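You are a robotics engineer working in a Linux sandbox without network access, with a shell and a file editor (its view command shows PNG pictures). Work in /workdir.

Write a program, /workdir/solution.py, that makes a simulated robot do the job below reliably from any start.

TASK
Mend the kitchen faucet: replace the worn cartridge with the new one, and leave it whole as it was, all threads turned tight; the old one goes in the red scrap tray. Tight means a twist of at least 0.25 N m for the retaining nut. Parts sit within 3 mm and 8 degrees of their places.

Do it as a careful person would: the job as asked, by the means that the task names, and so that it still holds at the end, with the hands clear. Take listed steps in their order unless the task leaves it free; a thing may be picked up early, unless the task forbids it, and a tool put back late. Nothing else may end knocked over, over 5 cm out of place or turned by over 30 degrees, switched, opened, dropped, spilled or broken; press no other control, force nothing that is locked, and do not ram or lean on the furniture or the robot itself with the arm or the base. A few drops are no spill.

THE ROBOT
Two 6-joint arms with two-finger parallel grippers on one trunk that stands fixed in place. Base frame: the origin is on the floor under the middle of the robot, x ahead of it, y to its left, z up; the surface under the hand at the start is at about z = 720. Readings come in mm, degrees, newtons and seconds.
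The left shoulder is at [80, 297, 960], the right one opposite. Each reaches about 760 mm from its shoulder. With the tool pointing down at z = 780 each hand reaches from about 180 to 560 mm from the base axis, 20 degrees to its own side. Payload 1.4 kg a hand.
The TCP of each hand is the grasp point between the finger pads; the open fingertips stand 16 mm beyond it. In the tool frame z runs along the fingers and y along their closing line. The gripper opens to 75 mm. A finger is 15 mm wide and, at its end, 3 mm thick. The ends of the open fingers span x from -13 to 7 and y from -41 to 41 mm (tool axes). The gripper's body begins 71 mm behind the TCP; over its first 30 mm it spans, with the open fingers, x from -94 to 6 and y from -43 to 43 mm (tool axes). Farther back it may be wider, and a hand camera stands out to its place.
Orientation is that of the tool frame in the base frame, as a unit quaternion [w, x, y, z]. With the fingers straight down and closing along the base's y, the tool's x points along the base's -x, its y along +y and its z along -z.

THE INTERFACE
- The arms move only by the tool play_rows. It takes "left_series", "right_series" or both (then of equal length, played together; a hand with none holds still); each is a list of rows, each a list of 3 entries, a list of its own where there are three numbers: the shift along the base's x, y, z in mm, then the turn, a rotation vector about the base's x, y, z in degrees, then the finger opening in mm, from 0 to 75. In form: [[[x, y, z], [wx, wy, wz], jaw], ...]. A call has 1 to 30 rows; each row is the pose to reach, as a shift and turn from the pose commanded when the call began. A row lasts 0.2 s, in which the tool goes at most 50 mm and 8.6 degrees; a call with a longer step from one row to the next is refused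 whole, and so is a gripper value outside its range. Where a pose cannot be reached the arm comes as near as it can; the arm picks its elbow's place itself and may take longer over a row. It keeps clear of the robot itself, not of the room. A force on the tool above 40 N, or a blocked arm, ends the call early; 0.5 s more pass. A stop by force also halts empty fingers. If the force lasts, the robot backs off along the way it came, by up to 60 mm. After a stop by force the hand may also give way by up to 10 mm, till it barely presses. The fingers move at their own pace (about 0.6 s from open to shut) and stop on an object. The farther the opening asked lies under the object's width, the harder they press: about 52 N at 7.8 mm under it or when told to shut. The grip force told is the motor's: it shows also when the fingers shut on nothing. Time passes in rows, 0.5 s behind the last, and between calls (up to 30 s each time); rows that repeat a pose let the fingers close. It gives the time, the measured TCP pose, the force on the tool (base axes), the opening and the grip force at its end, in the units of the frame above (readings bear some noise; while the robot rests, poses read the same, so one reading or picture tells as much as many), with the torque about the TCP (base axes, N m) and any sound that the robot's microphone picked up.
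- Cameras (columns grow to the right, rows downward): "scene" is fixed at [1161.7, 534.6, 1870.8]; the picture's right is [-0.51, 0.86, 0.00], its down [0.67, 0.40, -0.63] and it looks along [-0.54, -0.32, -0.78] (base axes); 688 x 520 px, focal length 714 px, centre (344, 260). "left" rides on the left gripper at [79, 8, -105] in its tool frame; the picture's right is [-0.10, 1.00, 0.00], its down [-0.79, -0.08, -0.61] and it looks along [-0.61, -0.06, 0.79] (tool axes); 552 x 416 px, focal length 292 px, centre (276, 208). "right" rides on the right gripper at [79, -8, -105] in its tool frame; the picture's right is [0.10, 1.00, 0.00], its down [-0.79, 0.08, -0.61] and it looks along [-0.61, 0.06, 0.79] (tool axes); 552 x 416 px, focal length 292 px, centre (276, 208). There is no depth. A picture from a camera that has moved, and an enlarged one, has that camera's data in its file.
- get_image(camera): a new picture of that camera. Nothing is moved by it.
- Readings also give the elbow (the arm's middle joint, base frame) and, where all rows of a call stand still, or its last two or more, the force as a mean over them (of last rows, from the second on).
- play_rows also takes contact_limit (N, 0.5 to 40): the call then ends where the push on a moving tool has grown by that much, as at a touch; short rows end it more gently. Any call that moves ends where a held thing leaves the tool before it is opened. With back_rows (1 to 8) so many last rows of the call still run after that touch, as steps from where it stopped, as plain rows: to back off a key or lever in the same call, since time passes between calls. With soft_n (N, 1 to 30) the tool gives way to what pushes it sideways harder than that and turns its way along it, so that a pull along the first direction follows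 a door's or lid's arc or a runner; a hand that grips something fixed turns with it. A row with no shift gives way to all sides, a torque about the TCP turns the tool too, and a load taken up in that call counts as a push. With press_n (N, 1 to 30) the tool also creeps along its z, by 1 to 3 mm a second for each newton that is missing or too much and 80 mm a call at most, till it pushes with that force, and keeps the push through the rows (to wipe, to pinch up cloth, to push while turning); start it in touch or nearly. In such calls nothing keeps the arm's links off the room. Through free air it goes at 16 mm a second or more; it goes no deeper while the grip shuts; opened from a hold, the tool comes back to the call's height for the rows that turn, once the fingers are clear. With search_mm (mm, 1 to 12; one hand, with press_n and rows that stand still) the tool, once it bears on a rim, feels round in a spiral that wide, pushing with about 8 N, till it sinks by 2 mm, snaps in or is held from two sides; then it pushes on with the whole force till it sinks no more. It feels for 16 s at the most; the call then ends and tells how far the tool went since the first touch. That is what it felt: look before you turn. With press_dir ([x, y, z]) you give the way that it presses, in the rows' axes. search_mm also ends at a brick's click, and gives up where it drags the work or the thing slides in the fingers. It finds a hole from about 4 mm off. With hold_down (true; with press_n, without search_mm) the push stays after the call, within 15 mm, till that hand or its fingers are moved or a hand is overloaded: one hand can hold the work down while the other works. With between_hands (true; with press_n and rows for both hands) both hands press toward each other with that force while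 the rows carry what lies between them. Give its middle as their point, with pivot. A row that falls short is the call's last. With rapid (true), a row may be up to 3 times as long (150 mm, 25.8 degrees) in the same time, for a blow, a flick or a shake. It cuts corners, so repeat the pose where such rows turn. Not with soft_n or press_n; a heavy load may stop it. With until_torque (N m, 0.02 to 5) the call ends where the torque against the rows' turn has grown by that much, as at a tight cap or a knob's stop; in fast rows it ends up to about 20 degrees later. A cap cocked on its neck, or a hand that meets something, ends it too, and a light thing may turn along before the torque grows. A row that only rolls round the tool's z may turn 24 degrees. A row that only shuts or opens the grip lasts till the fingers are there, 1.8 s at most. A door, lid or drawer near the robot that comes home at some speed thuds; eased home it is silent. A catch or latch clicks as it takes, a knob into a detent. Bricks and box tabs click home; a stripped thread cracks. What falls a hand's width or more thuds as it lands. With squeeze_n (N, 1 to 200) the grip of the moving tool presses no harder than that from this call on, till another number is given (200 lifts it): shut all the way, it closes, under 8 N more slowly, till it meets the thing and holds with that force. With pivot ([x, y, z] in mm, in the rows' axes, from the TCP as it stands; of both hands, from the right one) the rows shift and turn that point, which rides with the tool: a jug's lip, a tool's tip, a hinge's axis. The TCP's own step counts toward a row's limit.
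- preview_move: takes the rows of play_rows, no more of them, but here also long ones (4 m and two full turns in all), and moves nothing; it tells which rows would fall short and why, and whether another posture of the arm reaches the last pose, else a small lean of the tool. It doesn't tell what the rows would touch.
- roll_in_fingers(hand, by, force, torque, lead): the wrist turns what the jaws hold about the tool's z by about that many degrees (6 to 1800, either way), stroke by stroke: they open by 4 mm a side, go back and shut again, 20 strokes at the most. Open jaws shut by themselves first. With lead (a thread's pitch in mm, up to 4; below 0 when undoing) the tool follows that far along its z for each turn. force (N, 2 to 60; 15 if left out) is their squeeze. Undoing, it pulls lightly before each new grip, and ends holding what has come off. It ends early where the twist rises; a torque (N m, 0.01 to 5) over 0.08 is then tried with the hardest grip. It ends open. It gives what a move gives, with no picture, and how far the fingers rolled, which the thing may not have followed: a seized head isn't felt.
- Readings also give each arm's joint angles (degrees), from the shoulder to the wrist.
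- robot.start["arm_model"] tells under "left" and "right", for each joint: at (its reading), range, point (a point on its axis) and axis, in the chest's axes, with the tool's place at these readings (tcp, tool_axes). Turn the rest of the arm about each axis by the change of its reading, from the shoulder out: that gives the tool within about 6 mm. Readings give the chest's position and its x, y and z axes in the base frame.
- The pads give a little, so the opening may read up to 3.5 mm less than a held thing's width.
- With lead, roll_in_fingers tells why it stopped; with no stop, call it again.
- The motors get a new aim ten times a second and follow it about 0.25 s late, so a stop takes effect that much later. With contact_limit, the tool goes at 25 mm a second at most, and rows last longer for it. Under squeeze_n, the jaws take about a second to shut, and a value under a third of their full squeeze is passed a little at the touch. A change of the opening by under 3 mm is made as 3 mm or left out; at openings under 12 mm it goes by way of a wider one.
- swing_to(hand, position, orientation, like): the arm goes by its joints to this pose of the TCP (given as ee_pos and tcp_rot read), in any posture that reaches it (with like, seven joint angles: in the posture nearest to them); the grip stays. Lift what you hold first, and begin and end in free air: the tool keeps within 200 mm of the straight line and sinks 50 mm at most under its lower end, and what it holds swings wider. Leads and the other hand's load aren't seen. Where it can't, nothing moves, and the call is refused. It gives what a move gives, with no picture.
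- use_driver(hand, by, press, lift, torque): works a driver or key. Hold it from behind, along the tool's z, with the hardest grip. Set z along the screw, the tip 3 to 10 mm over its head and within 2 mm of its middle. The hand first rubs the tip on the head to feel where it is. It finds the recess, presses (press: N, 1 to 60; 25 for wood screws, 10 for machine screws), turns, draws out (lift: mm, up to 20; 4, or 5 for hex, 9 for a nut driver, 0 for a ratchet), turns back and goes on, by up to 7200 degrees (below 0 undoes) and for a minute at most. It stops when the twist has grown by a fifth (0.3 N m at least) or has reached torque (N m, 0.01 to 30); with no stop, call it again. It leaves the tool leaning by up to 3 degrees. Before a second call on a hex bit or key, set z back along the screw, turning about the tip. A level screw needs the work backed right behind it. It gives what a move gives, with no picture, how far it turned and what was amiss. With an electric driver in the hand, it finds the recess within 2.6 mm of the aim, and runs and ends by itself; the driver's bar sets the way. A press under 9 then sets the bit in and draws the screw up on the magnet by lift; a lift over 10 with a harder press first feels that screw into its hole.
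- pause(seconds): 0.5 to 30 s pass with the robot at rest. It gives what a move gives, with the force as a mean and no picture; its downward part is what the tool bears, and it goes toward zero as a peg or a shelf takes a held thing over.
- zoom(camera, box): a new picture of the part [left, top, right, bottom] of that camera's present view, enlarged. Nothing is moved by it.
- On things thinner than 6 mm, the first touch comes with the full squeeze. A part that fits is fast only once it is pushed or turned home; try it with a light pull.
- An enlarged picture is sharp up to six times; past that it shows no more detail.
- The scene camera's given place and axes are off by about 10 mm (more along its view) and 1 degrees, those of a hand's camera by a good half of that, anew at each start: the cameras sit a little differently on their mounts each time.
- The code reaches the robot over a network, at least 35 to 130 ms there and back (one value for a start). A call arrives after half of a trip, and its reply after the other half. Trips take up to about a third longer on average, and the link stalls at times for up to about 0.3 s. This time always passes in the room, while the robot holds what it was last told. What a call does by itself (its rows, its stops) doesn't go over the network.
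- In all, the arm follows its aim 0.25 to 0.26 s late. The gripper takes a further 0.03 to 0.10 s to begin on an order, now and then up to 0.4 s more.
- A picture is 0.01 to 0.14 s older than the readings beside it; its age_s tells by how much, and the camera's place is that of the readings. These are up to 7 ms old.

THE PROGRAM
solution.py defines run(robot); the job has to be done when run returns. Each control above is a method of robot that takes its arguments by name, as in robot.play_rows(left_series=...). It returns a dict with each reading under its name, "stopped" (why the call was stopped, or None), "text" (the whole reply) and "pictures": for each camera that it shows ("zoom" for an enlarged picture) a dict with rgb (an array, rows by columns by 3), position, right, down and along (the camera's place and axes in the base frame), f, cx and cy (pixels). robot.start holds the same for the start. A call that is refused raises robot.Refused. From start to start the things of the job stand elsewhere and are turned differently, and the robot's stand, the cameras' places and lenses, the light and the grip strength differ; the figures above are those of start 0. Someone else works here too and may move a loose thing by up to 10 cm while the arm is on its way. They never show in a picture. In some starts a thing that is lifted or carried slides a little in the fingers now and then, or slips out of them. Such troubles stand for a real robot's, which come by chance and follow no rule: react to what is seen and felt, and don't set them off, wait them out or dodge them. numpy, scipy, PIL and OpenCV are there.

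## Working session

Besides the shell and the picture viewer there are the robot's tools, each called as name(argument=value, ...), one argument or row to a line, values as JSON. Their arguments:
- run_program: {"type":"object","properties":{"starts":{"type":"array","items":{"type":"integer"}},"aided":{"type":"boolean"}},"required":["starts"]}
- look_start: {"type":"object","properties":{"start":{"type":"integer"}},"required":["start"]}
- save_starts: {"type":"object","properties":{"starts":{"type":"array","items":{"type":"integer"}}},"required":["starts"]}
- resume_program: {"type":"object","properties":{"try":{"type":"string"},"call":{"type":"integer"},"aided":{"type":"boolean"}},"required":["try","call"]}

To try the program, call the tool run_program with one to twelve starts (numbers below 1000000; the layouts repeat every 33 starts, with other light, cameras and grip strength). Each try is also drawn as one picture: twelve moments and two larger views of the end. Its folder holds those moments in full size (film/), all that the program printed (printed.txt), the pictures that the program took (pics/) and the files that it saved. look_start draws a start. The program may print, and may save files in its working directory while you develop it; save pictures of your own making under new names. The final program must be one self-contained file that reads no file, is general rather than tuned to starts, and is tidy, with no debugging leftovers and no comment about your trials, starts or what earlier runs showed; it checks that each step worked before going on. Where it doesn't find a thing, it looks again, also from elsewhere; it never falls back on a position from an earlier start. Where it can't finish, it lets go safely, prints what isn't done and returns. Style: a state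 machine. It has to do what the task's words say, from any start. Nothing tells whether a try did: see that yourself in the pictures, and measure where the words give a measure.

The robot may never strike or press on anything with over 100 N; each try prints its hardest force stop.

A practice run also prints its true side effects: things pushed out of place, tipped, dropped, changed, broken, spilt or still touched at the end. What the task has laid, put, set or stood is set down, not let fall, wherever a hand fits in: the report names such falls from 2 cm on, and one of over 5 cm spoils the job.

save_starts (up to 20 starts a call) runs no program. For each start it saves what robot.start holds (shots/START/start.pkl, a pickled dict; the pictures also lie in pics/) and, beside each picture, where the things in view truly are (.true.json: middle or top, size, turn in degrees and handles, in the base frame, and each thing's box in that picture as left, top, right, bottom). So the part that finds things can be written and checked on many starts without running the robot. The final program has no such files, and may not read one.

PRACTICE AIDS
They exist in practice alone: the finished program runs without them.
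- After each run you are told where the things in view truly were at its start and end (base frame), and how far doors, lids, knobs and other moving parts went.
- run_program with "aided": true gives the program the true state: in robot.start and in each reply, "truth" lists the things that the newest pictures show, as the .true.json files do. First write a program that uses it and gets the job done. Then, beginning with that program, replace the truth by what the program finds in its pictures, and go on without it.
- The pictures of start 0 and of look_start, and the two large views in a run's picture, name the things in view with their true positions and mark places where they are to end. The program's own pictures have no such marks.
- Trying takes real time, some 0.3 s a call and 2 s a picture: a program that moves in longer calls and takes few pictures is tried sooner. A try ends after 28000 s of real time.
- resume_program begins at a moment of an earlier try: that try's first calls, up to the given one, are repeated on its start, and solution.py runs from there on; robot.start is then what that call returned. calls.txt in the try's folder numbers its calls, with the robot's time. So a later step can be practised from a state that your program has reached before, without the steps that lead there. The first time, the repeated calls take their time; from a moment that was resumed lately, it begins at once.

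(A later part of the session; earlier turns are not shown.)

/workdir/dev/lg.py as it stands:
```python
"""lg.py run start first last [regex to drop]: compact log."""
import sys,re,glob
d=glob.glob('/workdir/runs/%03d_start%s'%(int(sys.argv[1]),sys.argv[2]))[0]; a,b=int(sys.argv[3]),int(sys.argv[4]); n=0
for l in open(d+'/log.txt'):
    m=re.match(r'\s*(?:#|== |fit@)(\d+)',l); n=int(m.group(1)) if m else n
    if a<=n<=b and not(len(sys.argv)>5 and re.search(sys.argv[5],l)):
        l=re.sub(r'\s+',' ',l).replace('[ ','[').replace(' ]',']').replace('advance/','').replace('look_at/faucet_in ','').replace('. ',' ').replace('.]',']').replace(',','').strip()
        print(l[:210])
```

```bash
cd /workdir; python dev/lg.py 40 64 58 110 | cut -c1-250
```

```text
fit@58 spotted/see [150.54 -153.22 0.82] [51.4 0 -0.6] score 0.66 n 284
fit@58 spotted/see [151.78 -153.73 -1.08] [51.2 0.1 -0.3] score 0.66 n 284
fit@58 spotted/see [149.81 -152.9 1.97] [51.6 0 -0.9] score 0.66 n 284
fit@58 see/cartridge_turn [150.47 -153.19 0.94] [61 0.2 -0.7] score 0.75 n 289
== 58 NEXT_STEP [cpu 22]
== 58 TAKE lever [cpu 22]
#59 96s take p [-4 6.3 196.3] [-53.6 11.6 0.2] e [0.7 -0.1 -2.1] F [-1.0 -0.2 -0.5] Mz 0.04 gap 55.9
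fit@61 group [0.85 -2.13 -0.35] [0.1 -0.1 -0.3] score 0.66 n 307
fit@61 take/see [0.51 -1.18 121.27] [89.9 3.3 -0.3] score 0.80 n 218
#62 103s take p [-1.8 3.5 146.5] [-54.9 14.7 -1.4] e [-0.6 0.9 0.2] F [0.0 0.1 0.8] Mz 0.01 gap 55.9
fit@64 group [-0.42 -3.46 -1.11] [-0 -0 -0.3] score 0.66 n 328
fit@64 take/see [0.16 -0.55 122.21] [90.4 3.3 -0.4] score 0.73 n 228
#65 108s take/settle p [-1.8 3.6 143.3] [-54.8 14.8 -1.3] e [-0.8 1.5 -0] F [-1.1 0.3 1.1] Mz 0.02 gap 55.9
#66 109s take/settle p [-0.4 2.7 143.1] [-54.3 14.8 -1.7] e [0.6 0.6 -0.2] F [0.1 0.9 0.4] Mz -0.02 gap 55.9
#67 110s grip/rest p [-0.4 2.3 142.2] [-54.1 14.7 -1.8] e [0.6 0.2 -1.1] F [-0.9 0.6 0.5] Mz 0.01 gap 34.9
== 67 LIFT lever [cpu 27]
#68 112s lift p [-0.9 1.8 170.3] [-54 14.5 -2.2] e [0.1 -0.3 -4.3] F [-0.4 1.7 -1.7] Mz -0.02 gap 34.9
fit@70 group [0.54 -3.57 -0.15] [-0.1 -0.2 -0.4] score 0.70 n 446
fit@70 lift/see_held [-0.99 -0.64 149.68] [90.8 2.3 0.6] score 0.68 n 196
== 70 PUT_ASIDE lever [cpu 28]
#71 118s put_aside p [30.7 -202.5 68.9] [-51.3 27.3 -11.8] e [-0.5 -1.6 -0.1] F [0.7 0.0 -0.5] Mz 0.03 gap 34.9
fit@75 set_down/see_held [31.02 -210.09 50.2] [89.6 18.4 -0.3] score 0.66 n 190
#76 123s put_aside/set_down p [30.3 -200 35.5] [-50.8 26.9 -12] e [-0.7 0.7 -0.6] F [-0.8 -0.3 -1.3] Mz -0.01 gap 34.9
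#77 126s set_down/press p [30.1 -199.9 23.4] [-50.7 26.9 -12.2] e [-0.9 0.7 -12.9] F [-2.4 0.4 3.0] Mz 0.03 gap 34.9
== 77 RELEASE lever [cpu 29]
#78 127s release/let_go p [30.1 -200.1 24.5] [-50.7 26.9 -12.2] e [-0.9 0.5 1.1] F [0.7 -0.7 2.2] Mz -0.01 gap 34.9
#79 129s grip/rest p [29.7 -199.9 24] [-50.6 27.1 -12.2] e [-1.3 0.7 0.6] F [1.8 -0.6 0.4] Mz 0.03 gap 55.9
#80 130s release/back_off p [31 -182.4 74.3] [-50.2 27.2 -12.2] e [0.2 0.5 -1.1] F [1.3 -0.6 -0.1] Mz 0.02 gap 55.9
== 80 CHECK lever [cpu 29]
fit@82 find/see [31.36 -207.31 6.96] [89.7 18.7 -0.3] score 0.73 n 210
fit@82 find/see [32.75 -212.34 2.44] [90.4 18.5 0.3] score 0.64 n 211
fit@82 find/see [30.88 -206.15 7.76] [89.9 18.4 -0.1] score 0.73 n 210
== 82 NEXT_STEP lever [cpu 31]
== 82 TAKE dome [cpu 31]
#83 136s take p [-9.6 0.7 166] [-9.9 12.1 -0.7] e [-1.8 -0.7 2] F [-1.1 1.1 0.9] Mz 0.0 gap 74.8
fit@85 group [0.97 -0.64 -1] [-0 -0.1 -0.1] score 0.76 n 219
fit@85 take/see [0.53 -0.18 73.13] [90 0.1 -0.4] score 0.86 n 161
#86 141s take p [-2.6 -0.3 112.4] [-9.7 12.6 -0.4] e [-0.6 -0.6 1.9] F [-0.4 0.2 0.3] Mz -0.02 gap 74.8
fit@88 group [0.59 0.7 -0.63] [-0 -0.2 -0] score 0.71 n 218
fit@88 take/see [0.19 -0.14 73.51] [90 0.1 -0.1] score 0.81 n 200
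#89 145s take/settle p [-1.2 -0.8 108.4] [-9.6 12.2 -0.5] e [0.1 -1 0.9] F [-2.2 0.4 0.7] Mz 0.0 gap 74.8
#90 146s take/settle p [-1.4 0.2 108.1] [-9.5 12.2 -0.5] e [-0.1 0 0.6] F [0.1 0.2 0.1] Mz -0.01 gap 74.8
#91 147s grip/rest p [-0.9 0.7 108] [-9.8 12.1 -0.3] e [0.4 0.5 0.5] F [0.0 0.1 1.4] Mz 0.02 gap 54.3
== 91 LIFT dome [cpu 33]
#92 150s lift p [-0.3 0.3 147.3] [-9.4 12.1 -0.4] e [1.7 0 -40.5] F [-0.3 -0.8 -1.9] Mz 0.27 gap 12.4 heard: pop stopped in row 12 (left hand): the held thing left the tool;
!! TROUBLE Trouble('the dome does not come off')
== 92 RECOVER dome [cpu 33]
== 92 LIFT dome [cpu 33]
#93 152s lift p [-0.5 -0.2 147.8] [-7.2 11.3 -0.3] e [0.2 -0.5 -40] F [0.5 -0.4 0.3] Mz 0.17 gap 11.2 stops so far: 1 the hardest at 45 N stopped in row 8 (left hand): the force on the tool passed i
!! TROUBLE Trouble('the dome does not come off')
== 93 RECOVER dome [cpu 33]
== 93 LIFT dome [cpu 33]
#94 154s lift p [-0.4 -0.7 148] [-6.5 10.4 -0.2] e [0.6 -0.6 -40.2] F [2.3 0.5 0.0] Mz 0.12 gap 11.1 stops so far: 2 the hardest at 51 N stopped in row 7 (left hand): the force on the tool passed i
!! TROUBLE Trouble('the dome does not come off')
== 94 RECOVER dome [cpu 33]
== 94 LIFT dome [cpu 33]
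#95 156s lift p [-0.4 -0.7 149.3] [-6.1 9.4 -0.1] e [0.5 -0.1 -39.4] F [1.9 0.0 -0.1] Mz 0.1 gap 10.9 stops so far: 3 the hardest at 51 N stopped in row 7 (left hand): the force on the tool passed i
!! TROUBLE Trouble('the dome does not come off')
== 95 RECOVER dome [cpu 34]
== 95 LIFT dome [cpu 34]
#96 157s lift p [-0.2 0.1 149.9] [-5.5 8.8 -0.2] e [0.8 0.7 -39.1] F [2.6 -0.6 -2.1] Mz 0.08 gap 10.8 stops so far: 4 the hardest at 51 N stopped in row 6 (left hand): the force on the tool passed i
!! TROUBLE Trouble('the dome does not come off')
== 96 RECOVER dome [cpu 34]
== 96 LIFT dome [cpu 34]
#97 159s lift p [-0.1 -0.1 150.2] [-5.4 8.1 0] e [0.8 -0.3 -39.1] F [1.9 -0.1 -3.3] Mz 0.04 gap 10.8 stops so far: 5 the hardest at 51 N stopped in row 6 (left hand): the force on the tool passed i
!! TROUBLE Trouble('the dome does not come off')
== 97 RECOVER dome [cpu 34]
== 97 LIFT dome [cpu 34]
#98 161s lift p [-0.1 -0.7 150.9] [-5.4 7.6 0] e [0.6 -0.7 -38.8] F [1.8 0.0 -3.4] Mz 0.01 gap 10.8 stops so far: 6 the hardest at 51 N stopped in row 7 (left hand): the force on the tool passed i
!! TROUBLE Trouble('the dome does not come off')
== 98 RECOVER dome [cpu 34]
== 98 LIFT dome [cpu 34]
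#99 163s lift p [0.1 -1 151.1] [-5.3 6.7 0.1] e [0.8 -0.3 -38.8] F [1.7 0.8 -3.1] Mz 0.04 gap 10.8 stops so far: 7 the hardest at 51 N stopped in row 6 (left hand): the force on the tool passed i
!! TROUBLE Trouble('the dome does not come off')
== 99 RECOVER dome [cpu 34]
== 99 LIFT dome [cpu 34]
#100 164s lift p [0.2 -1.2 151.1] [-5.4 5.9 0.2] e [0.7 -0.3 -39.1] F [1.4 0.3 -2.7] Mz 0.01 gap 10.8 stops so far: 8 the hardest at 51 N stopped in row 6 (left hand): the force on the tool passed i
!! TROUBLE Trouble('the dome does not come off')
== 100 RECOVER dome [cpu 34]
== 100 LIFT dome [cpu 34]
#101 166s lift p [0.6 -1 151.6] [-5.4 5.3 0.3] e [1 0.1 -39] F [1.3 -0.6 -2.1] Mz 0.08 gap 10.8 stops so far: 9 the hardest at 51 N stopped in row 6 (left hand): the force on the tool passed i
!! TROUBLE Trouble('the dome does not come off')
== 101 GIVE_UP dome [cpu 34]
#102 167s give_up/let_go p [0.3 -1 151.6] [-5.3 5.2 0.3] e [-0.3 0 0] F [1.6 -0.5 -4.8] Mz 0.03 gap 10.8 stops so far: 9 the hardest at 51 N
#103 168s grip/rest p [0.4 -1.2 153.8] [-5.3 5.2 0.3] e [-0.2 -0.2 2.2] F [0.8 -0.6 0.3] Mz 0.02 gap 31.8 stops so far: 9 the hardest at 51 N
#104 170s grip/rest p [0.6 -1.1 153.9] [-5.3 5.2 0.3] e [0 -0.1 2.3] F [-0.4 0.6 0.1] Mz 0.01 gap 51.8 stops so far: 9 the hardest at 51 N
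#105 172s give_up/back_off p [-2.2 -1.4 209.6] [-5.4 5.1 0.3] e [0.2 -0.4 1.1] F [-0.4 1.1 -1.3] Mz 0.02 gap 51.8 stops so far: 9 the hardest at 51 N
#106 172s give_up p [-1.3 -1.4 231.8] [-5.4 5.7 0.3] e [1 -0.3 2.9] F [-0.7 0.3 -0.9] Mz 0.0 gap 51.8 stops so far: 9 the hardest at 51 N
```

```bash
cd /workdir && for s in 27 54; do echo START $s; python dev/lg.py 40 $s 108 124 | cut -c1-250; done; echo; grep -h -A3 "LIFT dome" runs/0[34]*/log.txt | grep "advance/lift" | head -70 | cut -c1-200
```

```text
START 27
#108 178s take p [-6.4 2.5 183] [-29.5 12.1 0.2] e [0.5 -1.6 1] F [2.2 -0.8 0.3] Mz 0.02 gap 58.1
fit@110 group [1.89 -0.66 -0.3] [0 -0.1 -0.1] score 0.60 n 513
fit@110 take/see [0.84 -0.87 104.48] [90 1.2 -0.7] score 0.89 n 109
#111 183s take p [-0.9 1.9 131.9] [-29.5 13.2 -0.4] e [0.9 0.9 3.5] F [-0.8 -0.4 1.6] Mz 0.01 gap 58.1
fit@113 group [1.52 -0.68 -1.26] [0 -0.1 -0.1] score 0.61 n 480
fit@113 take/see [1.79 -1.1 104.09] [90 1.5 -1] score 0.71 n 93
#114 186s take/settle p [-0.6 2 127.7] [-29.8 13.4 -0.4] e [0.6 1 2] F [0.6 -0.2 1.0] Mz -0.01 gap 58.1
#115 187s take/settle p [-0 1.2 126.5] [-29.8 13.6 -0.8] e [1.2 0.2 0.9] F [0.7 -0.4 0.1] Mz 0.0 gap 58.1
#116 188s take/settle p [-2.7 2.3 123.5] [-29.9 13.7 -0.7] e [-1.6 1.3 -2.2] F [1.6 -0.1 -0.4] Mz 0.0 gap 58.1
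#117 189s take/settle p [1.1 -0.1 127.6] [-29.9 14.4 -0.8] e [2.3 -1.2 2.3] F [-0.7 1.0 -0.1] Mz -0.04 gap 58.1
#118 191s grip/rest p [0.7 -0.2 128.1] [-29.9 14.4 -0.8] e [1.9 -1.3 2.8] F [1.3 -0.5 2.3] Mz -0.01 gap 36.6
== 118 LIFT limit ring [cpu 37]
#119 194s lift p [-0.3 -0.6 172.5] [-30 14 -0.8] e [1.2 -1.9 -2] F [0.0 0.7 0.0] Mz 0.02 gap 36.6
fit@121 group [1.14 -1.53 -0.1] [-0 -0.2 -0] score 0.64 n 532
fit@121 lift/see_held [-0.98 0.53 149.71] [89.9 0.6 0.1] score 0.81 n 168
== 121 PUT_ASIDE limit ring [cpu 38]
#122 199s put_aside p [17.9 126.2 70.3] [-10.2 14.2 -0.6] e [0.7 -1.8 3.9] F [-0.8 0.6 0.9] Mz -0.01 gap 0.0 stopped in row 9 (left hand): the held thing left the tool;
!! TROUBLE Slipped('a part slipped out of the fingers')
== 122 RECOVER limit ring [cpu 39]
#123 201s grip/rest p [17.7 125.8 70.6] [-10.2 14.2 -0.6] e [-0.2 -0.5 0.3] F [-0.5 0.0 0.5] Mz 0.03 gap 58.1
#124 203s recover/back_off p [11.6 127.1 123.5] [-10.2 14.1 -0.6] e [1.4 -1.1 -2.9] F [0.2 0.2 -0.2] Mz 0.02 gap 58.1
== 124 CHECK limit ring [cpu 39]
START 54
#108 174s take p [-12.9 4.9 182.4] [-19.6 20.5 0.2] e [0 0.2 1.5] F [-2.0 0.8 -0.4] Mz 0.0 gap 57.7
fit@110 group [1.8 -0.63 -0.57] [-0 -0.3 -0.2] score 0.64 n 535
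fit@110 take/see [1.52 -0.45 104.61] [90 0.5 -1.3] score 0.86 n 102
#111 179s take p [-4.5 1.5 130.5] [-20 21.2 0.3] e [-0.7 0 1.9] F [0.1 0.1 0.3] Mz 0.0 gap 57.7
fit@113 group [0.93 -0.36 0.02] [-0.2 -0.2 -0.1] score 0.59 n 497
fit@113 take/see [0.02 -0.02 105.96] [90 0.7 -0.9] score 0.79 n 149
#114 182s take/settle p [-3 0.8 127.9] [-20 21.3 0.1] e [-0.1 -0.4 2.1] F [-1.8 1.3 -0.5] Mz -0.06 gap 57.7
#115 183s take/settle p [-3.4 1 126.1] [-19.9 21 -0.4] e [-0.5 -0.2 0.3] F [-1.5 0.0 -0.6] Mz 0.0 gap 57.7
#116 185s grip/rest p [-3 0.5 126.6] [-20 21 -0.1] e [-0.1 -0.7 0.8] F [0.1 -0.1 3.4] Mz 0.01 gap 36.3
== 116 LIFT limit ring [cpu 37]
#117 188s lift p [-2.5 1.1 170.7] [-19.8 21.2 -0.5] e [0.5 -0.1 -2.4] F [-0.3 0.8 -0.6] Mz 0.02 gap 36.3
fit@119 group [2.1 -0.23 0.72] [0.1 -0.4 -0.2] score 0.65 n 571
fit@119 lift/see_held [0.56 -1.23 149.66] [89.7 0.4 -0.4] score 0.82 n 160
== 119 PUT_ASIDE limit ring [cpu 39]
#120 193s put_aside p [-5 144.5 84.7] [-0.1 20.3 -0.4] e [-1.5 0.3 19.2] F [-0.3 0.4 -0.1] Mz 0.0 gap 0.0 heard: thud stopped in row 10 (left hand): the held thing left the tool;
!! TROUBLE Slipped('a part slipped out of the fingers')
== 120 RECOVER limit ring [cpu 39]
#121 195s grip/rest p [-5 144.6 85] [-0.1 20.3 -0.4] e [0 0.2 0.3] F [-0.1 1.1 -0.1] Mz -0.01 gap 57.3
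#122 196s recover/back_off p [-16.8 144.3 138.3] [-0.2 20.3 -0.4] e [-0.7 -0.5 -1.5] F [1.1 -0.3 -0.4] Mz 0.0 gap 57.3
== 122 CHECK limit ring [cpu 39]
#123 198s find/overlook p [-97.9 161.6 224.6] [-4.5 10.1 0.1] e [1.5 -0.3 0] F [1.3 -0.4 0.3] Mz 0.01 gap 57.3

#63 122s advance/lift p [ -1.9  -0.2 185.4] [-19.9  12.    0.1] e [-0.6 -0.8 -1.8] F [0.5, -0.3, -0.7] Mz 0.02 gap 54.9 heard: pop
#371 730s advance/lift p [ 93.9 110.1  61.1] [-10.   15.8  -0.2] e [-0.1 -0.6 -3. ] F [-1.0, -0.6, -0.3] Mz -0.04 gap 54.5
#64 122s advance/lift p [ -2.    1.9 188.3] [-30.1  20.8   0.1] e [0.5 0.5 1.1] F [-2.0, 2.2, -1.0] Mz 0.01 gap 54.4
#63 113s advance/lift p [  0.1   0.2 184.9] [-30.   12.1  -0. ] e [ 1.4 -0.4 -2. ] F [-0.1, 0.5, -0.8] Mz -0.01 gap 54.4 heard: pop
#474 834s advance/lift p [-92.5 141.5  61.6] [-20.3  15.    0.2] e [-1.1  1.  -2.4] F [0.6, 0.1, -1.5] Mz 0.03 gap 54.7
#76 138s advance/lift p [ -0.5   2.2 187.6] [-29.8  11.3  -0.1] e [0.3 1.5 0.3] F [0.1, -0.3, -1.7] Mz 0.0 gap 54.6 heard: pop
#400 745s advance/lift p [ 98.8 104.9  62.5] [-10.   15.4   0.6] e [ 0.9 -0.7 -2.4] F [0.4, 0.5, -0.7] Mz 0.04 gap 54.6
#65 120s advance/lift p [ -1.4   1.9 182.7] [-20.1  11.5   0.1] e [-0.2  1.3 -4.1] F [0.6, 0.4, -0.9] Mz -0.03 gap 54.9 heard: pop
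#362 685s advance/lift p [-95.8 111.6  63.6] [-10.4  15.5   0.2] e [ 0.8 -0.  -1.1] F [-0.1, -0.1, -1.5] Mz -0.03 gap 54.2
#66 124s advance/lift p [ -1.1  -0.5 183. ] [-9.9 11.4 -0.1] e [ 0.1 -0.6 -3.3] F [-0.6, -0.3, -1.1] Mz 0.0 gap 54.0 heard: pop
#397 762s advance/lift p [-97.8 110.5  62.5] [-0.4 15.9  0.2] e [ 0.  -0.7 -2.2] F [0.2, -0.8, -0.7] Mz 0.0 gap 54.9
#64 121s advance/lift p [  0.1   0.6 185.9] [-29.9  12.3  -0.3] e [ 1.2 -0.1 -2. ] F [-0.9, 0.4, -1.4] Mz -0.01 gap 54.5 heard: pop
#368 712s advance/lift p [ 94.9 112.5  61.5] [-10.3  15.8   0.3] e [ 0.5 -0.8 -2.8] F [0.5, -0.8, -0.9] Mz 0.0 gap 54.4
#66 119s advance/lift p [ -0.4   1.3 183.8] [-20.   15.5   0.1] e [ 1.5  0.8 -2.7] F [-1.6, -0.5, -1.4] Mz 0.0 gap 54.9 heard: pop
#413 762s advance/lift p [ -1.9 129.2  61.5] [-0.1 16.1  0.4] e [-1.  -0.2 -2.3] F [0.1, -0.8, -1.2] Mz 0.02 gap 54.9
#62 118s advance/lift p [ -1.5   0.2 186.4] [-20.  16.  -0.] e [ 0.5 -0.5 -0.9] F [-1.8, 1.0, -1.3] Mz 0.01 gap 55.0 heard: pop
#400 739s advance/lift p [ -8.7 136.7  59.9] [-7.1 15.7  0.3] e [-1.  -0.8 -4.2] F [0.5, 0.9, -1.0] Mz -0.02 gap 54.7
#65 122s advance/lift p [ -0.4   0.1 184.8] [-30.1  11.8  -0.1] e [ 0.7 -0.6 -2.6] F [-0.8, 0.4, -0.1] Mz 0.02 gap 54.5 heard: pop
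#375 719s advance/lift p [ 94.7 115.2  61.7] [-10.1  15.6   0.1] e [ 0.2  0.5 -2.5] F [0.4, 0.0, -1.1] Mz 0.0 gap 54.3
#65 125s advance/lift p [  0.2   0.6 185.8] [-9.7 12.2  0.2] e [ 1.2  0.5 -0.5] F [-1.8, 0.0, -0.2] Mz -0.01 gap 54.3 heard: pop
#415 781s advance/lift p [-97.8 143.7  63.7] [10.3 15.5  0.4] e [ 0.6 -0.3 -0.6] F [0.9, 0.1, -0.9] Mz 0.0 gap 54.3
#70 142s advance/lift p [ -0.4   0.3 188.5] [-9.8 11.5  0. ] e [0.6 0.2 0.5] F [-2.1, -0.6, -1.2] Mz 0.01 gap 54.2 heard: pop
#426 829s advance/lift p [-97.3 132.2  63.1] [10.2 15.5  0.3] e [ 0.4  0.6 -1.6] F [0.0, -0.6, -1.4] Mz 0.0 gap 54.2
#64 132s advance/lift p [  0.8   1.1 185.9] [-19.9  11.9  -0. ] e [ 2.   0.6 -1.7] F [-0.9, -0.5, -1.2] Mz 0.01 gap 54.9 heard: pop
#381 780s advance/lift p [ -0.1   0.  185.7] [-30.2  11.5  -0.1] e [ 1.  -0.6 -1.8] F [0.0, -0.3, -0.5] Mz 0.01 gap 54.6 heard: pop
#66 124s advance/lift p [ -0.4   0.3 184. ] [-20.   16.   -0.1] e [ 1.7 -0.4 -3.1] F [-0.9, -0.4, -0.3] Mz -0.02 gap 54.9 heard: pop
#180 445s advance/lift p [ -1.4   0.1 188.2] [-19.9  16.5  -0.2] e [ 0.6 -0.5  1.6] F [-1.6, 1.0, -0.6] Mz 0.0 gap 54.9
#63 119s advance/lift p [ -1.7   1.5 185.5] [-30.   20.    0.4] e [ 0.8  0.1 -0.9] F [0.4, -1.7, 0.2] Mz 0.0 gap 54.6 heard: pop
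#454 848s advance/lift p [ -2.5 129.2  61.1] [-9.7 19.6  0.3] e [ 1.6  0.6 -3.2] F [0.3, 0.0, -2.0] Mz 0.01 gap 54.4
#64 120s advance/lift p [ -0.4   0.8 186.9] [-20.   17.2  -0.3] e [1.7 0.2 0. ] F [-0.7, 0.2, 0.0] Mz 0.02 gap 54.9
#442 834s advance/lift p [-97.3 109.4  63.1] [-0.2 15.7  0.1] e [ 0.4 -0.3 -1.6] F [-1.0, 0.2, -0.9] Mz -0.02 gap 54.9
#64 121s advance/lift p [  0.1   0.7 184.8] [-30.   12.1   0.3] e [ 1.3 -0.  -2.5] F [0.3, -1.6, -1.1] Mz 0.03 gap 54.4 heard: pop
#369 724s advance/lift p [ 95.8 108.7  62.1] [-10.2  16.1   0. ] e [-0.3 -0.4 -2.3] F [0.9, 0.4, -0.2] Mz 0.04 gap 54.8
#64 122s advance/lift p [  0.8   0.8 184.4] [-29.9  11.3  -0. ] e [ 1.6  0.2 -2.4] F [1.1, -0.5, -1.6] Mz -0.02 gap 54.5 heard: pop
#362 717s advance/lift p [ 95.3 112.7  60.5] [-9.7 15.9  0.4] e [-0.1  0.4 -3.8] F [-0.2, 0.0, -1.3] Mz -0.04 gap 54.5
#65 126s advance/lift p [  1.    1.6 182.9] [-29.9  11.7   0.1] e [ 2.   0.9 -3.8] F [0.5, -1.0, -1.5] Mz 0.01 gap 54.8 heard: pop
#370 744s advance/lift p [ 94.2 111.4  62. ] [-10.2  15.8   0.3] e [ 0.9 -0.  -2. ] F [-0.4, 0.3, -1.2] Mz -0.01 gap 54.4
#65 119s advance/lift p [  1.3   0.7 184.7] [-20.   11.9  -0. ] e [ 2.6  0.2 -2.3] F [1.2, -0.6, -0.5] Mz -0.01 gap 54.8 heard: pop
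#373 713s advance/lift p [  30.8 -126.9   57.9] [-29.5  16.   -0.3] e [-0.   0.5 -5.1] F [-0.6, -0.9, -1.3] Mz -0.02 gap 54.2
#67 130s advance/lift p [ -1.    0.7 183.9] [-20.3  11.7   0.3] e [ 0.2  0.3 -3. ] F [-0.5, -0.1, -1.2] Mz 0.01 gap 54.8 heard: pop
#377 753s advance/lift p [ 92.5 110.4  60.8] [-10.2  15.5   0.1] e [-1.1  0.1 -2.6] F [-0.6, 0.8, -1.6] Mz -0.03 gap 54.4
#65 118s advance/lift p [ -1.9   2.5 183.7] [-19.6  11.9  -0.2] e [-0.6  2.  -2.8] F [0.0, 0.2, -0.5] Mz 0.01 gap 55.0 heard: pop
#400 754s advance/lift p [-89.8 117.5  62. ] [-9.8 15.7 -0. ] e [-0.  -0.4 -1.8] F [0.5, -0.1, -0.6] Mz 0.01 gap 54.2
#63 119s advance/lift p [ -0.6   1.2 184.8] [-20.1  12.    0.2] e [ 0.6  0.8 -1.9] F [0.5, -1.0, -0.5] Mz -0.01 gap 54.8 heard: pop
#365 714s advance/lift p [ 97.7 114.3  62. ] [-0.1 15.7  0.4] e [ 0.1 -0.1 -2.7] F [-0.8, 0.2, -1.3] Mz -0.02 gap 54.8
#63 121s advance/lift p [  0.5  -1.  184.7] [-20.1  12.2   0.4] e [ 1.8 -1.4 -2.5] F [-1.0, 0.4, -1.5] Mz 0.03 gap 55.0 heard: pop
#359 709s advance/lift p [ -64.4 -142.5   60. ] [-40.2  11.8  -0.3] e [-0.5 -0.3 -4.2] F [0.0, 0.1, -1.6] Mz -0.04 gap 55.0
#63 119s advance/lift p [ -0.3   0.5 186.7] [-30.2  11.8   0.1] e [ 0.8 -0.2 -1.2] F [-0.5, 0.4, -1.2] Mz -0.04 gap 54.6 heard: pop
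#363 729s advance/lift p [ 97.  103.3  62.6] [-10.   15.3   0.2] e [-0.4  0.3 -2.5] F [0.4, -0.1, -0.8] Mz -0.01 gap 54.6
#62 112s advance/lift p [ -1.3   0.9 186.4] [-20.   16.1   0. ] e [ 0.6  0.3 -0.4] F [-2.5, 0.9, -1.0] Mz 0.03 gap 54.9 heard: pop
#375 706s advance/lift p [-83.3 144.8  62.6] [-10.2  16.2   0.1] e [ 0.1 -1.  -2.1] F [0.0, -0.3, -0.3] Mz 0.0 gap 54.5
#61 115s advance/lift p [ -2.4  -0.3 185.2] [-20.2  16.1  -0.1] e [-0.3 -1.  -1.2] F [-0.7, 0.2, -1.0] Mz -0.01 gap 54.7 heard: pop
#400 765s advance/lift p [-95.9 141.5  62.9] [-0.1 15.6  0.2] e [ 0.2 -0.3 -1.8] F [1.9, -0.7, -1.4] Mz 0.03 gap 55.1
#66 118s advance/lift p [ -1.5   2.6 180.1] [-30.1  11.2   0.3] e [-0.3  2.1 -5. ] F [0.4, 0.2, -1.2] Mz -0.03 gap 54.4 heard: pop
#445 818s advance/lift p [ 91.7 117.3  61.6] [-9.7 15.9  0.1] e [ 0.3  2.3 -2. ] F [-0.7, -0.2, -1.5] Mz 0.03 gap 54.4 stops so far: 2, the hardest at 40 N
#65 118s advance/lift p [ -1.6   1.9 183.5] [-9.7 11.6 -0.1] e [-0.4  1.8 -3.1] F [-0.7, -0.4, -1.3] Mz 0.01 gap 54.2 heard: pop
#387 756s advance/lift p [-98.  112.3  62.4] [ 0.  15.5  0.1] e [-1.3 -0.6 -2.2] F [0.0, -0.6, -1.9] Mz -0.01 gap 54.8
#92 159s advance/lift p [ -0.3   0.8 188. ] [-19.8  16.3   0.2] e [1.6 0.2 0.6] F [-2.1, 0.8, -1.3] Mz 0.01 gap 54.7 heard: pop
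#535 988s advance/lift p [-93.1 110.7  62.4] [-20.2  15.7  -0. ] e [ 1.1 -0.9 -2.2] F [0.7, 0.1, -1.9] Mz -0.01 gap 54.7
#93 156s advance/lift p [ -0.2   0.9 183. ] [-30.2  11.9   0.3] e [ 0.8  0.1 -3.6] F [-1.4, -0.1, -0.6] Mz 0.02 gap 54.4 heard: pop
#505 893s advance/lift p [ 93.  111.2  60.9] [-10.1  15.4   0.3] e [ 0.1 -0.3 -3.7] F [0.4, -0.2, -2.7] Mz 0.02 gap 54.0
#92 160s advance/lift p [ -0.5  -0.1 185.2] [-19.8  11.7  -0.1] e [ 0.8 -0.6 -2.3] F [-0.3, 0.2, -0.3] Mz 0.0 gap 55.0 heard: pop
#470 850s advance/lift p [ 96.9 109.   61.6] [-0.1 16.   0.1] e [ 1.2 -0.3 -3.2] F [0.8, 0.1, -1.1] Mz 0.01 gap 55.0
#93 152s advance/lift p [ -0.8   0.9 188.2] [-20.1  16.6   0.2] e [1.2 0.1 2. ] F [-2.4, 0.8, -0.9] Mz -0.03 gap 55.0 heard: pop
#822 1648s advance/lift p [-82.4 144.6  62.6] [-0.3 15.7  0.6] e [-0.1 -0.5 -2. ] F [0.0, 0.0, -1.7] Mz -0.01 gap 55.0
#92 166s advance/lift p [ -0.5  -0.1 185. ] [-20.   11.7   0.1] e [ 0.7 -0.4 -1.9] F [0.6, 0.5, -1.2] Mz -0.04 gap 54.9 heard: pop
#453 872s advance/lift p [  0.3 127.6  62.8] [-0.3 15.7  0.4] e [ 0.2 -0.4 -1.9] F [0.4, 0.4, -1.3] Mz 0.01 gap 54.9
#90 153s advance/lift p [ -1.4   0.5 184.8] [-20.2  16.   -0. ] e [ 0.7 -0.2 -2.9] F [-0.9, 0.7, -1.6] Mz -0.03 gap 55.0 heard: pop
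#511 907s advance/lift p [ -1.8 125.7  62.2] [-0.3 15.7 -0.1] e [ 0.2 -0.1 -2.8] F [0.2, -0.5, -1.0] Mz -0.02 gap 55.0
#93 160s advance/lift p [ -0.2   0.8 185.5] [-29.9  11.4  -0.1] e [ 0.7  0.1 -2.2] F [-0.3, 0.0, -1.9] Mz 0.01 gap 54.6 heard: pop
```

```bash
cd /workdir && echo S24; python dev/lg.py 40 24 368 420 'group' | cut -c1-220; python dev/lg.py 40 24 566 614 'group|identify|spotted' | cut -c1-220
```

```text
S24
fit@368 mount/see_held [-4.09 -2.05 148.02] [-20.1 0.7 -0.6] score 0.65 n 245
#369 624s mount/settle p [-4.6 0.7 168.7] [-19.6 15.4 -0.3] e [-0.2 -1.3 0.1] F [2.6 -0.4 -0.6] Mz -0.04 gap 48.2
#370 626s mount p [-7.8 4.5 126.5] [-19.4 21.2 0] e [0.9 1 0.4] F [2.0 -0.5 0.0] Mz 0.03 gap 48.2
fit@372 mount/see_held [-2.03 1.84 108.2] [-19.5 -5.8 0.2] score 0.63 n 237
#373 635s mount/press p [-2.2 2 104.8] [-19.7 15.9 -0.1] e [2.1 0.3 -21.5] F [0.9 -0.8 2.5] Mz -0.02 gap 48.2
fit@375 mount/see_held [3 0.01 87.64] [-19.9 -0.2 0.3] score 0.62 n 212
== 375 PUSH_HOME nut [cpu 98]
#376 644s push_home/press p [-1.8 1.5 105.6] [-19.3 15.7 -0.3] e [0.7 0.6 2.4] F [-2.2 0.4 2.5] Mz -0.01 gap 48.2
fit@378 push_home/see_held [2.77 0.55 87.76] [-19.2 -0.2 -0.1] score 0.61 n 209
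#379 652s push_home/press p [-2.1 1.6 106.4] [-19.4 15.8 -0.2] e [0.6 0.6 3] F [-0.8 0.1 3.4] Mz 0.02 gap 48.2
fit@381 push_home/see_held [2.44 0.87 88.08] [-19.4 0.7 -0.1] score 0.59 n 208
fit@381 push_home/see_held [3.06 0.53 87.58] [-19.4 -0.3 -0] score 0.61 n 205
fit@381 push_home/see_held [2.4 0.9 88.12] [-19.4 0.7 -0.1] score 0.59 n 208
fit@381 push_home/see_held [2.75 0.7 87.82] [-19.8 0.6 -0.2] score 0.57 n 209
fit@381 push_home/see_held [2.39 0.83 88.09] [-19.6 0.8 -0.2] score 0.59 n 209
fit@381 push_home/see_held [10 -2.23 73.67] [-20.3 -22.9 -0.1] score 0.33 n 142
fit@381 push_home/see_held [10.21 -2.68 74.58] [-21 -23.4 0] score 0.36 n 144
#382 664s push_home/press p [-2.4 2 106.3] [-19.4 17 -0.1] e [0.4 1 3.2] F [-2.6 0.7 3.7] Mz 0.03 gap 48.2
fit@384 push_home/see_held [2.69 0.14 88.11] [-19.6 -1.2 0.1] score 0.60 n 214
fit@384 push_home/see_held [3.03 0.08 87.92] [-19.5 -1.3 0.2] score 0.60 n 212
fit@384 push_home/see_held [2.62 0.19 88.19] [-19.6 -1.2 0.2] score 0.59 n 216
fit@384 push_home/see_held [2.91 0.17 88.03] [-20.4 -0.5 0.1] score 0.60 n 211
fit@384 push_home/see_held [2.57 0.18 88.21] [-19.7 -1.1 0.1] score 0.60 n 217
fit@384 push_home/see_held [13.23 -4.36 73.78] [-20 -28.3 0.5] score 0.42 n 95
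fit@384 push_home/see_held [13.18 -4.44 73.89] [-20.5 -28.3 0.6] score 0.42 n 93
#385 676s push_home/press p [-1.7 1.8 105.8] [-19 16.1 -0] e [0.7 0.8 2.8] F [-1.5 -0.1 7.3] Mz 0.0 gap 48.2
fit@387 push_home/see_held [2.48 0.2 88.13] [-19.4 0.6 -0.1] score 0.59 n 212
fit@387 push_home/see_held [3.3 -0.06 87.59] [-19.1 -0.6 0.1] score 0.61 n 210
fit@387 push_home/see_held [2.97 0.02 87.83] [-19.2 -0.5 0] score 0.59 n 212
fit@387 push_home/see_held [3.09 0.01 87.71] [-19.2 0.3 -0] score 0.59 n 211
fit@387 push_home/see_held [2.93 0 87.85] [-19.3 -0.4 -0] score 0.59 n 211
fit@387 push_home/see_held [12.73 -3.51 73.38] [-19.8 -28.7 0.3] score 0.37 n 91
fit@387 push_home/see_held [12.59 -3.3 73.45] [-19.6 -29 0.2] score 0.34 n 93
#388 687s push_home/press p [-1.8 2 106.2] [-19 17.2 -0.1] e [0.6 1.3 4.1] F [0.8 -0.3 9.3] Mz 0.06 gap 48.2
fit@390 push_home/see_held [2.76 0.26 88.51] [-19.3 -1.3 -0.1] score 0.60 n 214
fit@390 push_home/see_held [3.32 0.13 88.15] [-19 -1.5 0] score 0.57 n 211
fit@390 push_home/see_held [2.79 0.27 88.47] [-19.2 -1.3 -0.1] score 0.59 n 214
fit@390 push_home/see_held [3.24 0.21 88.25] [-19.9 -0.7 -0.1] score 0.57 n 210
fit@390 push_home/see_held [2.74 0.26 88.51] [-19.4 -1.3 -0.1] score 0.60 n 214
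fit@390 push_home/see_held [10.35 -2.42 74.66] [-19.7 -24.1 -0.1] score 0.37 n 142
fit@390 push_home/see_held [10.14 -2.41 75.8] [-20.7 -25 0.1] score 0.39 n 136
#391 699s push_home/press p [-1.7 1.3 105.1] [-18.9 16.4 -0.1] e [0.5 0.5 4] F [-1.7 1.6 12.9] Mz 0.01 gap 48.2
fit@393 push_home/see_held [2.64 0.24 88.62] [-19.1 -0.9 0] score 0.54 n 216
fit@393 push_home/see_held [3.28 -0.08 87.47] [-19.1 -0.3 0.1] score 0.59 n 210
fit@393 push_home/see_held [1.77 0.42 89.31] [-19.6 0 -0.2] score 0.52 n 228
fit@393 push_home/see_held [3.18 0.03 87.57] [-19.8 0.5 0] score 0.59 n 209
fit@393 push_home/see_held [2.49 0.23 87.99] [-20.5 0.1 -0] score 0.59 n 213
fit@393 push_home/see_held [3.54 0.14 68.44] [-19 -3.2 0.2] score 0.43 n 144
fit@393 push_home/see_held [1.78 1.36 71.37] [-18.5 -3.7 0.4] score 0.43 n 147
!! TROUBLE Trouble('the nut does not go home')
== 393 RECOVER nut [cpu 118]
== 393 LIFT nut [cpu 118]
#394 708s lift p [0.2 2.2 163.9] [-19.4 16.6 0.1] e [2.6 1.2 -4.1] F [-0.5 0.5 -1.3] Mz -0.02 gap 48.2
fit@396 lift/see_held [3.96 0.01 143.3] [-19.6 -0.1 -0.1] score 0.63 n 248
== 396 PUT_ASIDE nut [cpu 119]
#397 713s put_aside p [62 131 61.9] [-9.4 16.8 0.5] e [2 2 -0.4] F [0.9 0.0 -0.4] Mz 0.03 gap 48.2
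fit@401 set_down/see_held [66.67 130.12 42.45] [-9.4 -1.5 0.6] score 0.61 n 249
#402 718s put_aside/set_down p [61.4 130.2 29] [-9.8 15.7 -0.1] e [1.6 1.3 -2] F [-1.4 0.4 -1.3] Mz 0.02 gap 48.2
#403 721s set_down/press p [60.6 130.6 17.5] [-9.8 15.3 -0.1] e [0.8 1.7 -13.4] F [-2.3 0.4 2.3] Mz -0.01 gap 48.2
== 403 RELEASE nut [cpu 120]
#404 722s release/let_go p [60.7 130.5 17.9] [-9.8 15.4 -0.1] e [0.9 1.6 0.4] F [1.9 -0.4 3.6] Mz -0.01 gap 48.2
#405 724s grip/rest p [62.8 129.8 18] [-9.6 15.9 -0.3] e [3 1 0.7] F [-1.2 -0.3 0.1] Mz -0.06 gap 69.1
#406 725s release/back_off p [54.6 131.8 71.9] [-9.6 15.5 -0.2] e [3.2 1.3 -1.3] F [0.3 0.1 -0.6] Mz 0.0 gap 69.1
== 406 CHECK nut [cpu 120]
fit@408 find/see [65.64 130.87 -1.26] [-10.7 -0.2 0.1] score 0.72 n 290
fit@408 find/see [67.37 130.65 -2.98] [-12.9 -0.6 0.2] score 0.65 n 290
fit@408 find/see [65.35 130.97 -0.94] [-9.6 -0.1 0.1] score 0.71 n 290
== 408 TAKE nut [cpu 122]
#409 731s take p [57.4 128 81] [19 16.5 -0.1] e [2.4 0.7 3.7] F [-2.8 0.0 0.1] Mz -0.01 gap 69.1
fit@411 take/see [64.51 129.31 -2.26] [-10.1 -0.1 0.3] score 0.74 n 296
fit@411 take/see [64.71 129.35 -2.5] [-10.1 -0.2 0.4] score 0.74 n 296
fit@411 take/see [64.15 129.23 -1.9] [-9.5 0.1 0.2] score 0.73 n 304
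#412 737s take p [61.6 129.1 24.4] [20 16.3 0.4] e [-0.1 0.9 0.8] F [-1.7 0.7 0.2] Mz -0.02 gap 69.1
fit@414 take/see [65.1 131.66 -2.72] [-10.3 0 0.4] score 0.63 n 285
fit@414 take/see [65.46 131.75 -2.97] [-9 -0.1 0.4] score 0.61 n 285
fit@414 take/see [64.55 131.55 -2.34] [-8.9 0.3 0.3] score 0.62 n 285
#415 740s take/settle p [63.1 131.8 20.8] [20.1 16.2 0.4] e [-0.1 1.1 0.7] F [-2.7 -1.5 0.2] Mz -0.02 gap 69.1
#416 742s take/settle p [64 131.3 19.9] [19.6 16.4 0.3] e [0.8 0.5 -0.2] F [-2.2 0.0 0.3] Mz 0.0 gap 69.1
#417 743s grip/rest p [64.9 131.4 20.1] [19.6 16.8 0.2] e [1.7 0.7 0.2] F [2.4 -1.3 4.0] Mz 0.0 gap 48.2
== 417 LIFT nut [cpu 125]
#418 745s lift p [64 131.2 46.9] [19.5 16.1 0.5] e [0.9 0.4 -5.5] F [0.3 0.2 -1.7] Mz -0.02 gap 48.2
fit@420 lift/see_held [64.12 131.79 24.1] [-10.1 0.5 0.4] score 0.67 n 248
== 420 MOUNT nut [cpu 126]
#566 1042s take/settle p [-34.2 -202.3 22.6] [-51 32.3 -10.3] e [2.1 0.8 -2.6] F [-1.3 0.7 1.9] Mz 0.06 gap 55.8
#567 1043s take/settle p [-34.8 -203.3 23.2] [-51.3 32.3 -10.2] e [1.4 -0.2 -1.9] F [0.7 -1.4 0.5] Mz 0.05 gap 55.8
#568 1044s take/settle p [-36 -203.7 24.6] [-51.7 32.1 -10.1] e [0.2 -0.7 -0.7] F [1.3 -0.9 0.1] Mz -0.01 gap 55.8
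#569 1046s grip/rest p [-38.5 -202.5 23.7] [-51.6 31.4 -10.3] e [-2.2 0.5 -1.7] F [-1.1 1.1 -0.8] Mz 0.0 gap 34.9
== 569 LIFT lever [cpu 150]
#570 1048s lift p [-37 -201.6 52.8] [-51.5 31.6 -10.3] e [-0.7 1.4 -1.6] F [1.6 -1.7 1.1] Mz 0.0 gap 0.0 stopped in row 5 (left hand): the held thing left the tool;
!! TROUBLE Slipped('a part slipped out of the fingers')
== 570 RECOVER lever [cpu 150]
#571 1049s grip/rest p [-36.3 -202 53.3] [-51.5 31.6 -10.3] e [0.7 -0.4 0.5] F [-0.5 0.7 0.2] Mz 0.0 gap 55.4
#572 1051s recover/back_off p [-37.6 -184.4 101.7] [-51.3 31.4 -10.1] e [2.2 -1.4 -2.3] F [1.5 -2.1 -1.0] Mz -0.01 gap 55.4
== 572 CHECK lever [cpu 150]
#573 1053s find/overlook p [-108.3 -133.7 225.2] [-42.9 10.2 -0] e [1.1 1.7 -3.3] F [1.2 -0.1 0.0] Mz -0.03 gap 55.4
== 582 TAKE lever [cpu 164]
#583 1076s take p [-26.2 -180.7 80.3] [-72.5 38 -7] e [1.4 -0.3 5.5] F [0.3 0.1 1.2] Mz 0.02 gap 55.4
fit@585 take/see [-25.8 -209.1 6.26] [87.5 19.3 0.3] score 0.80 n 202
fit@585 take/see [-25.68 -210.44 5.51] [87.4 19.5 0.3] score 0.81 n 202
fit@585 take/see [-25.9 -208.05 6.81] [87.7 19 0.4] score 0.81 n 202
#586 1082s take p [-26.7 -199.6 29.5] [-74.6 38.6 -6.5] e [-0.5 -1.9 2.1] F [-2.1 1.3 1.0] Mz -0.01 gap 55.4
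fit@588 take/see [-27.58 -211.91 5.95] [87.6 19.3 0.2] score 0.73 n 206
fit@588 take/see [-27.55 -212.63 5.78] [87.5 19.4 0.2] score 0.72 n 206
fit@588 take/see [-27.18 -206.52 7.81] [90.1 19.2 0.3] score 0.50 n 204
#589 1086s take/settle p [-29.6 -203.5 26.1] [-74.6 38.5 -6.4] e [-1.8 -1.1 1.3] F [-1.7 0.9 0.3] Mz 0.03 gap 55.4
#590 1087s take/settle p [-28.4 -203.1 24.8] [-74.6 38.5 -6.5] e [-0.6 -0.6 0.1] F [-2.4 1.8 -0.4] Mz -0.02 gap 55.4
#591 1088s grip/rest p [-27.5 -202.8 24.9] [-74.2 38.5 -6.6] e [0.3 -0.3 0.2] F [-1.1 0.9 1.9] Mz -0.03 gap 34.9
== 591 LIFT lever [cpu 167]
#592 1090s lift p [-28.9 -201.7 49.9] [-74.1 38.1 -6.9] e [-1 0.7 -5] F [0.0 -0.8 -2.3] Mz -0.01 gap 34.9
fit@594 lift/see_held [-28.48 -209.88 30.77] [87.3 19 0.5] score 0.74 n 167
== 594 MOUNT lever [cpu 167]
#595 1094s mount p [-0.2 1.3 170.3] [-73.4 20.2 -0.9] e [-0.1 0.2 -3.5] F [-0.3 0.3 -1.8] Mz 0.0 gap 34.9
fit@597 mount/see_held [0.7 2.4 148.3] [91 0.1 0.8] score 0.76 n 168
#598 1098s mount/settle p [-0.1 2.4 170] [-73.8 20.5 -0.1] e [-0.1 1.3 -0.6] F [2.2 0.1 -1.1] Mz -0.03 gap 34.9
#599 1099s mount p [-2.1 6.8 164.8] [-73.4 26 0.2] e [-0.9 1.2 -0.6] F [2.2 -0.2 -0.8] Mz -0.02 gap 34.9
fit@601 mount/see_held [-1.3 1.59 144.08] [91.1 5.4 -1.9] score 0.76 n 167
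#602 1102s mount/settle p [-0 5.4 168.1] [-74 26.6 0.5] e [1.3 -0.3 2.8] F [-0.7 -0.1 -0.7] Mz -0.05 gap 34.9
#603 1104s mount/settle p [-2.2 6.2 164.7] [-73.8 26.3 0.1] e [-0.9 0.5 -0.8] F [-2.1 0.7 -1.4] Mz 0.02 gap 34.9
#604 1110s mount/press p [-1.4 -0.2 140.2] [-73.7 20.7 -0.5] e [-1.7 -1.4 -25.4] F [-2.1 0.3 2.6] Mz -0.06 gap 34.9
fit@606 mount/see_held [-0 0.2 122.11] [91 0.6 -0.1] score 0.72 n 168
== 606 PUSH_HOME lever [cpu 172]
== 606 RELEASE lever [cpu 172]
#607 1113s release/let_go p [-0.8 1.5 144.2] [-73.5 20.8 -0.4] e [-1.6 -1.4 1.5] F [-3.2 0.6 -1.6] Mz -0.04 gap 34.9
#608 1115s grip/rest p [0.7 1.4 145.8] [-73.6 21 -0] e [-0 -1.5 3.2] F [-1.1 0.6 0.0] Mz 0.01 gap 56.2
#609 1116s release/back_off p [-0.8 11 197.7] [-73.6 20.8 0] e [1.7 -2.7 0.1] F [-1.1 -0.4 -1.3] Mz 0.0 gap 56.2
== 609 CHECK lever [cpu 172]
fit@611 find/see [-0.27 -0.81 121.58] [87.9 3.2 -0] score 0.80 n 207
== 611 NEXT_STEP lever [cpu 174]
== 611 FINISH lever [cpu 174]
#612 1123s finish/overlook p [-70.2 29.8 245.6] [-21.8 10 0] e [1.7 -0.8 -0.4] F [-0.1 -0.2 -0.9] Mz 0.0 gap 56.2
```

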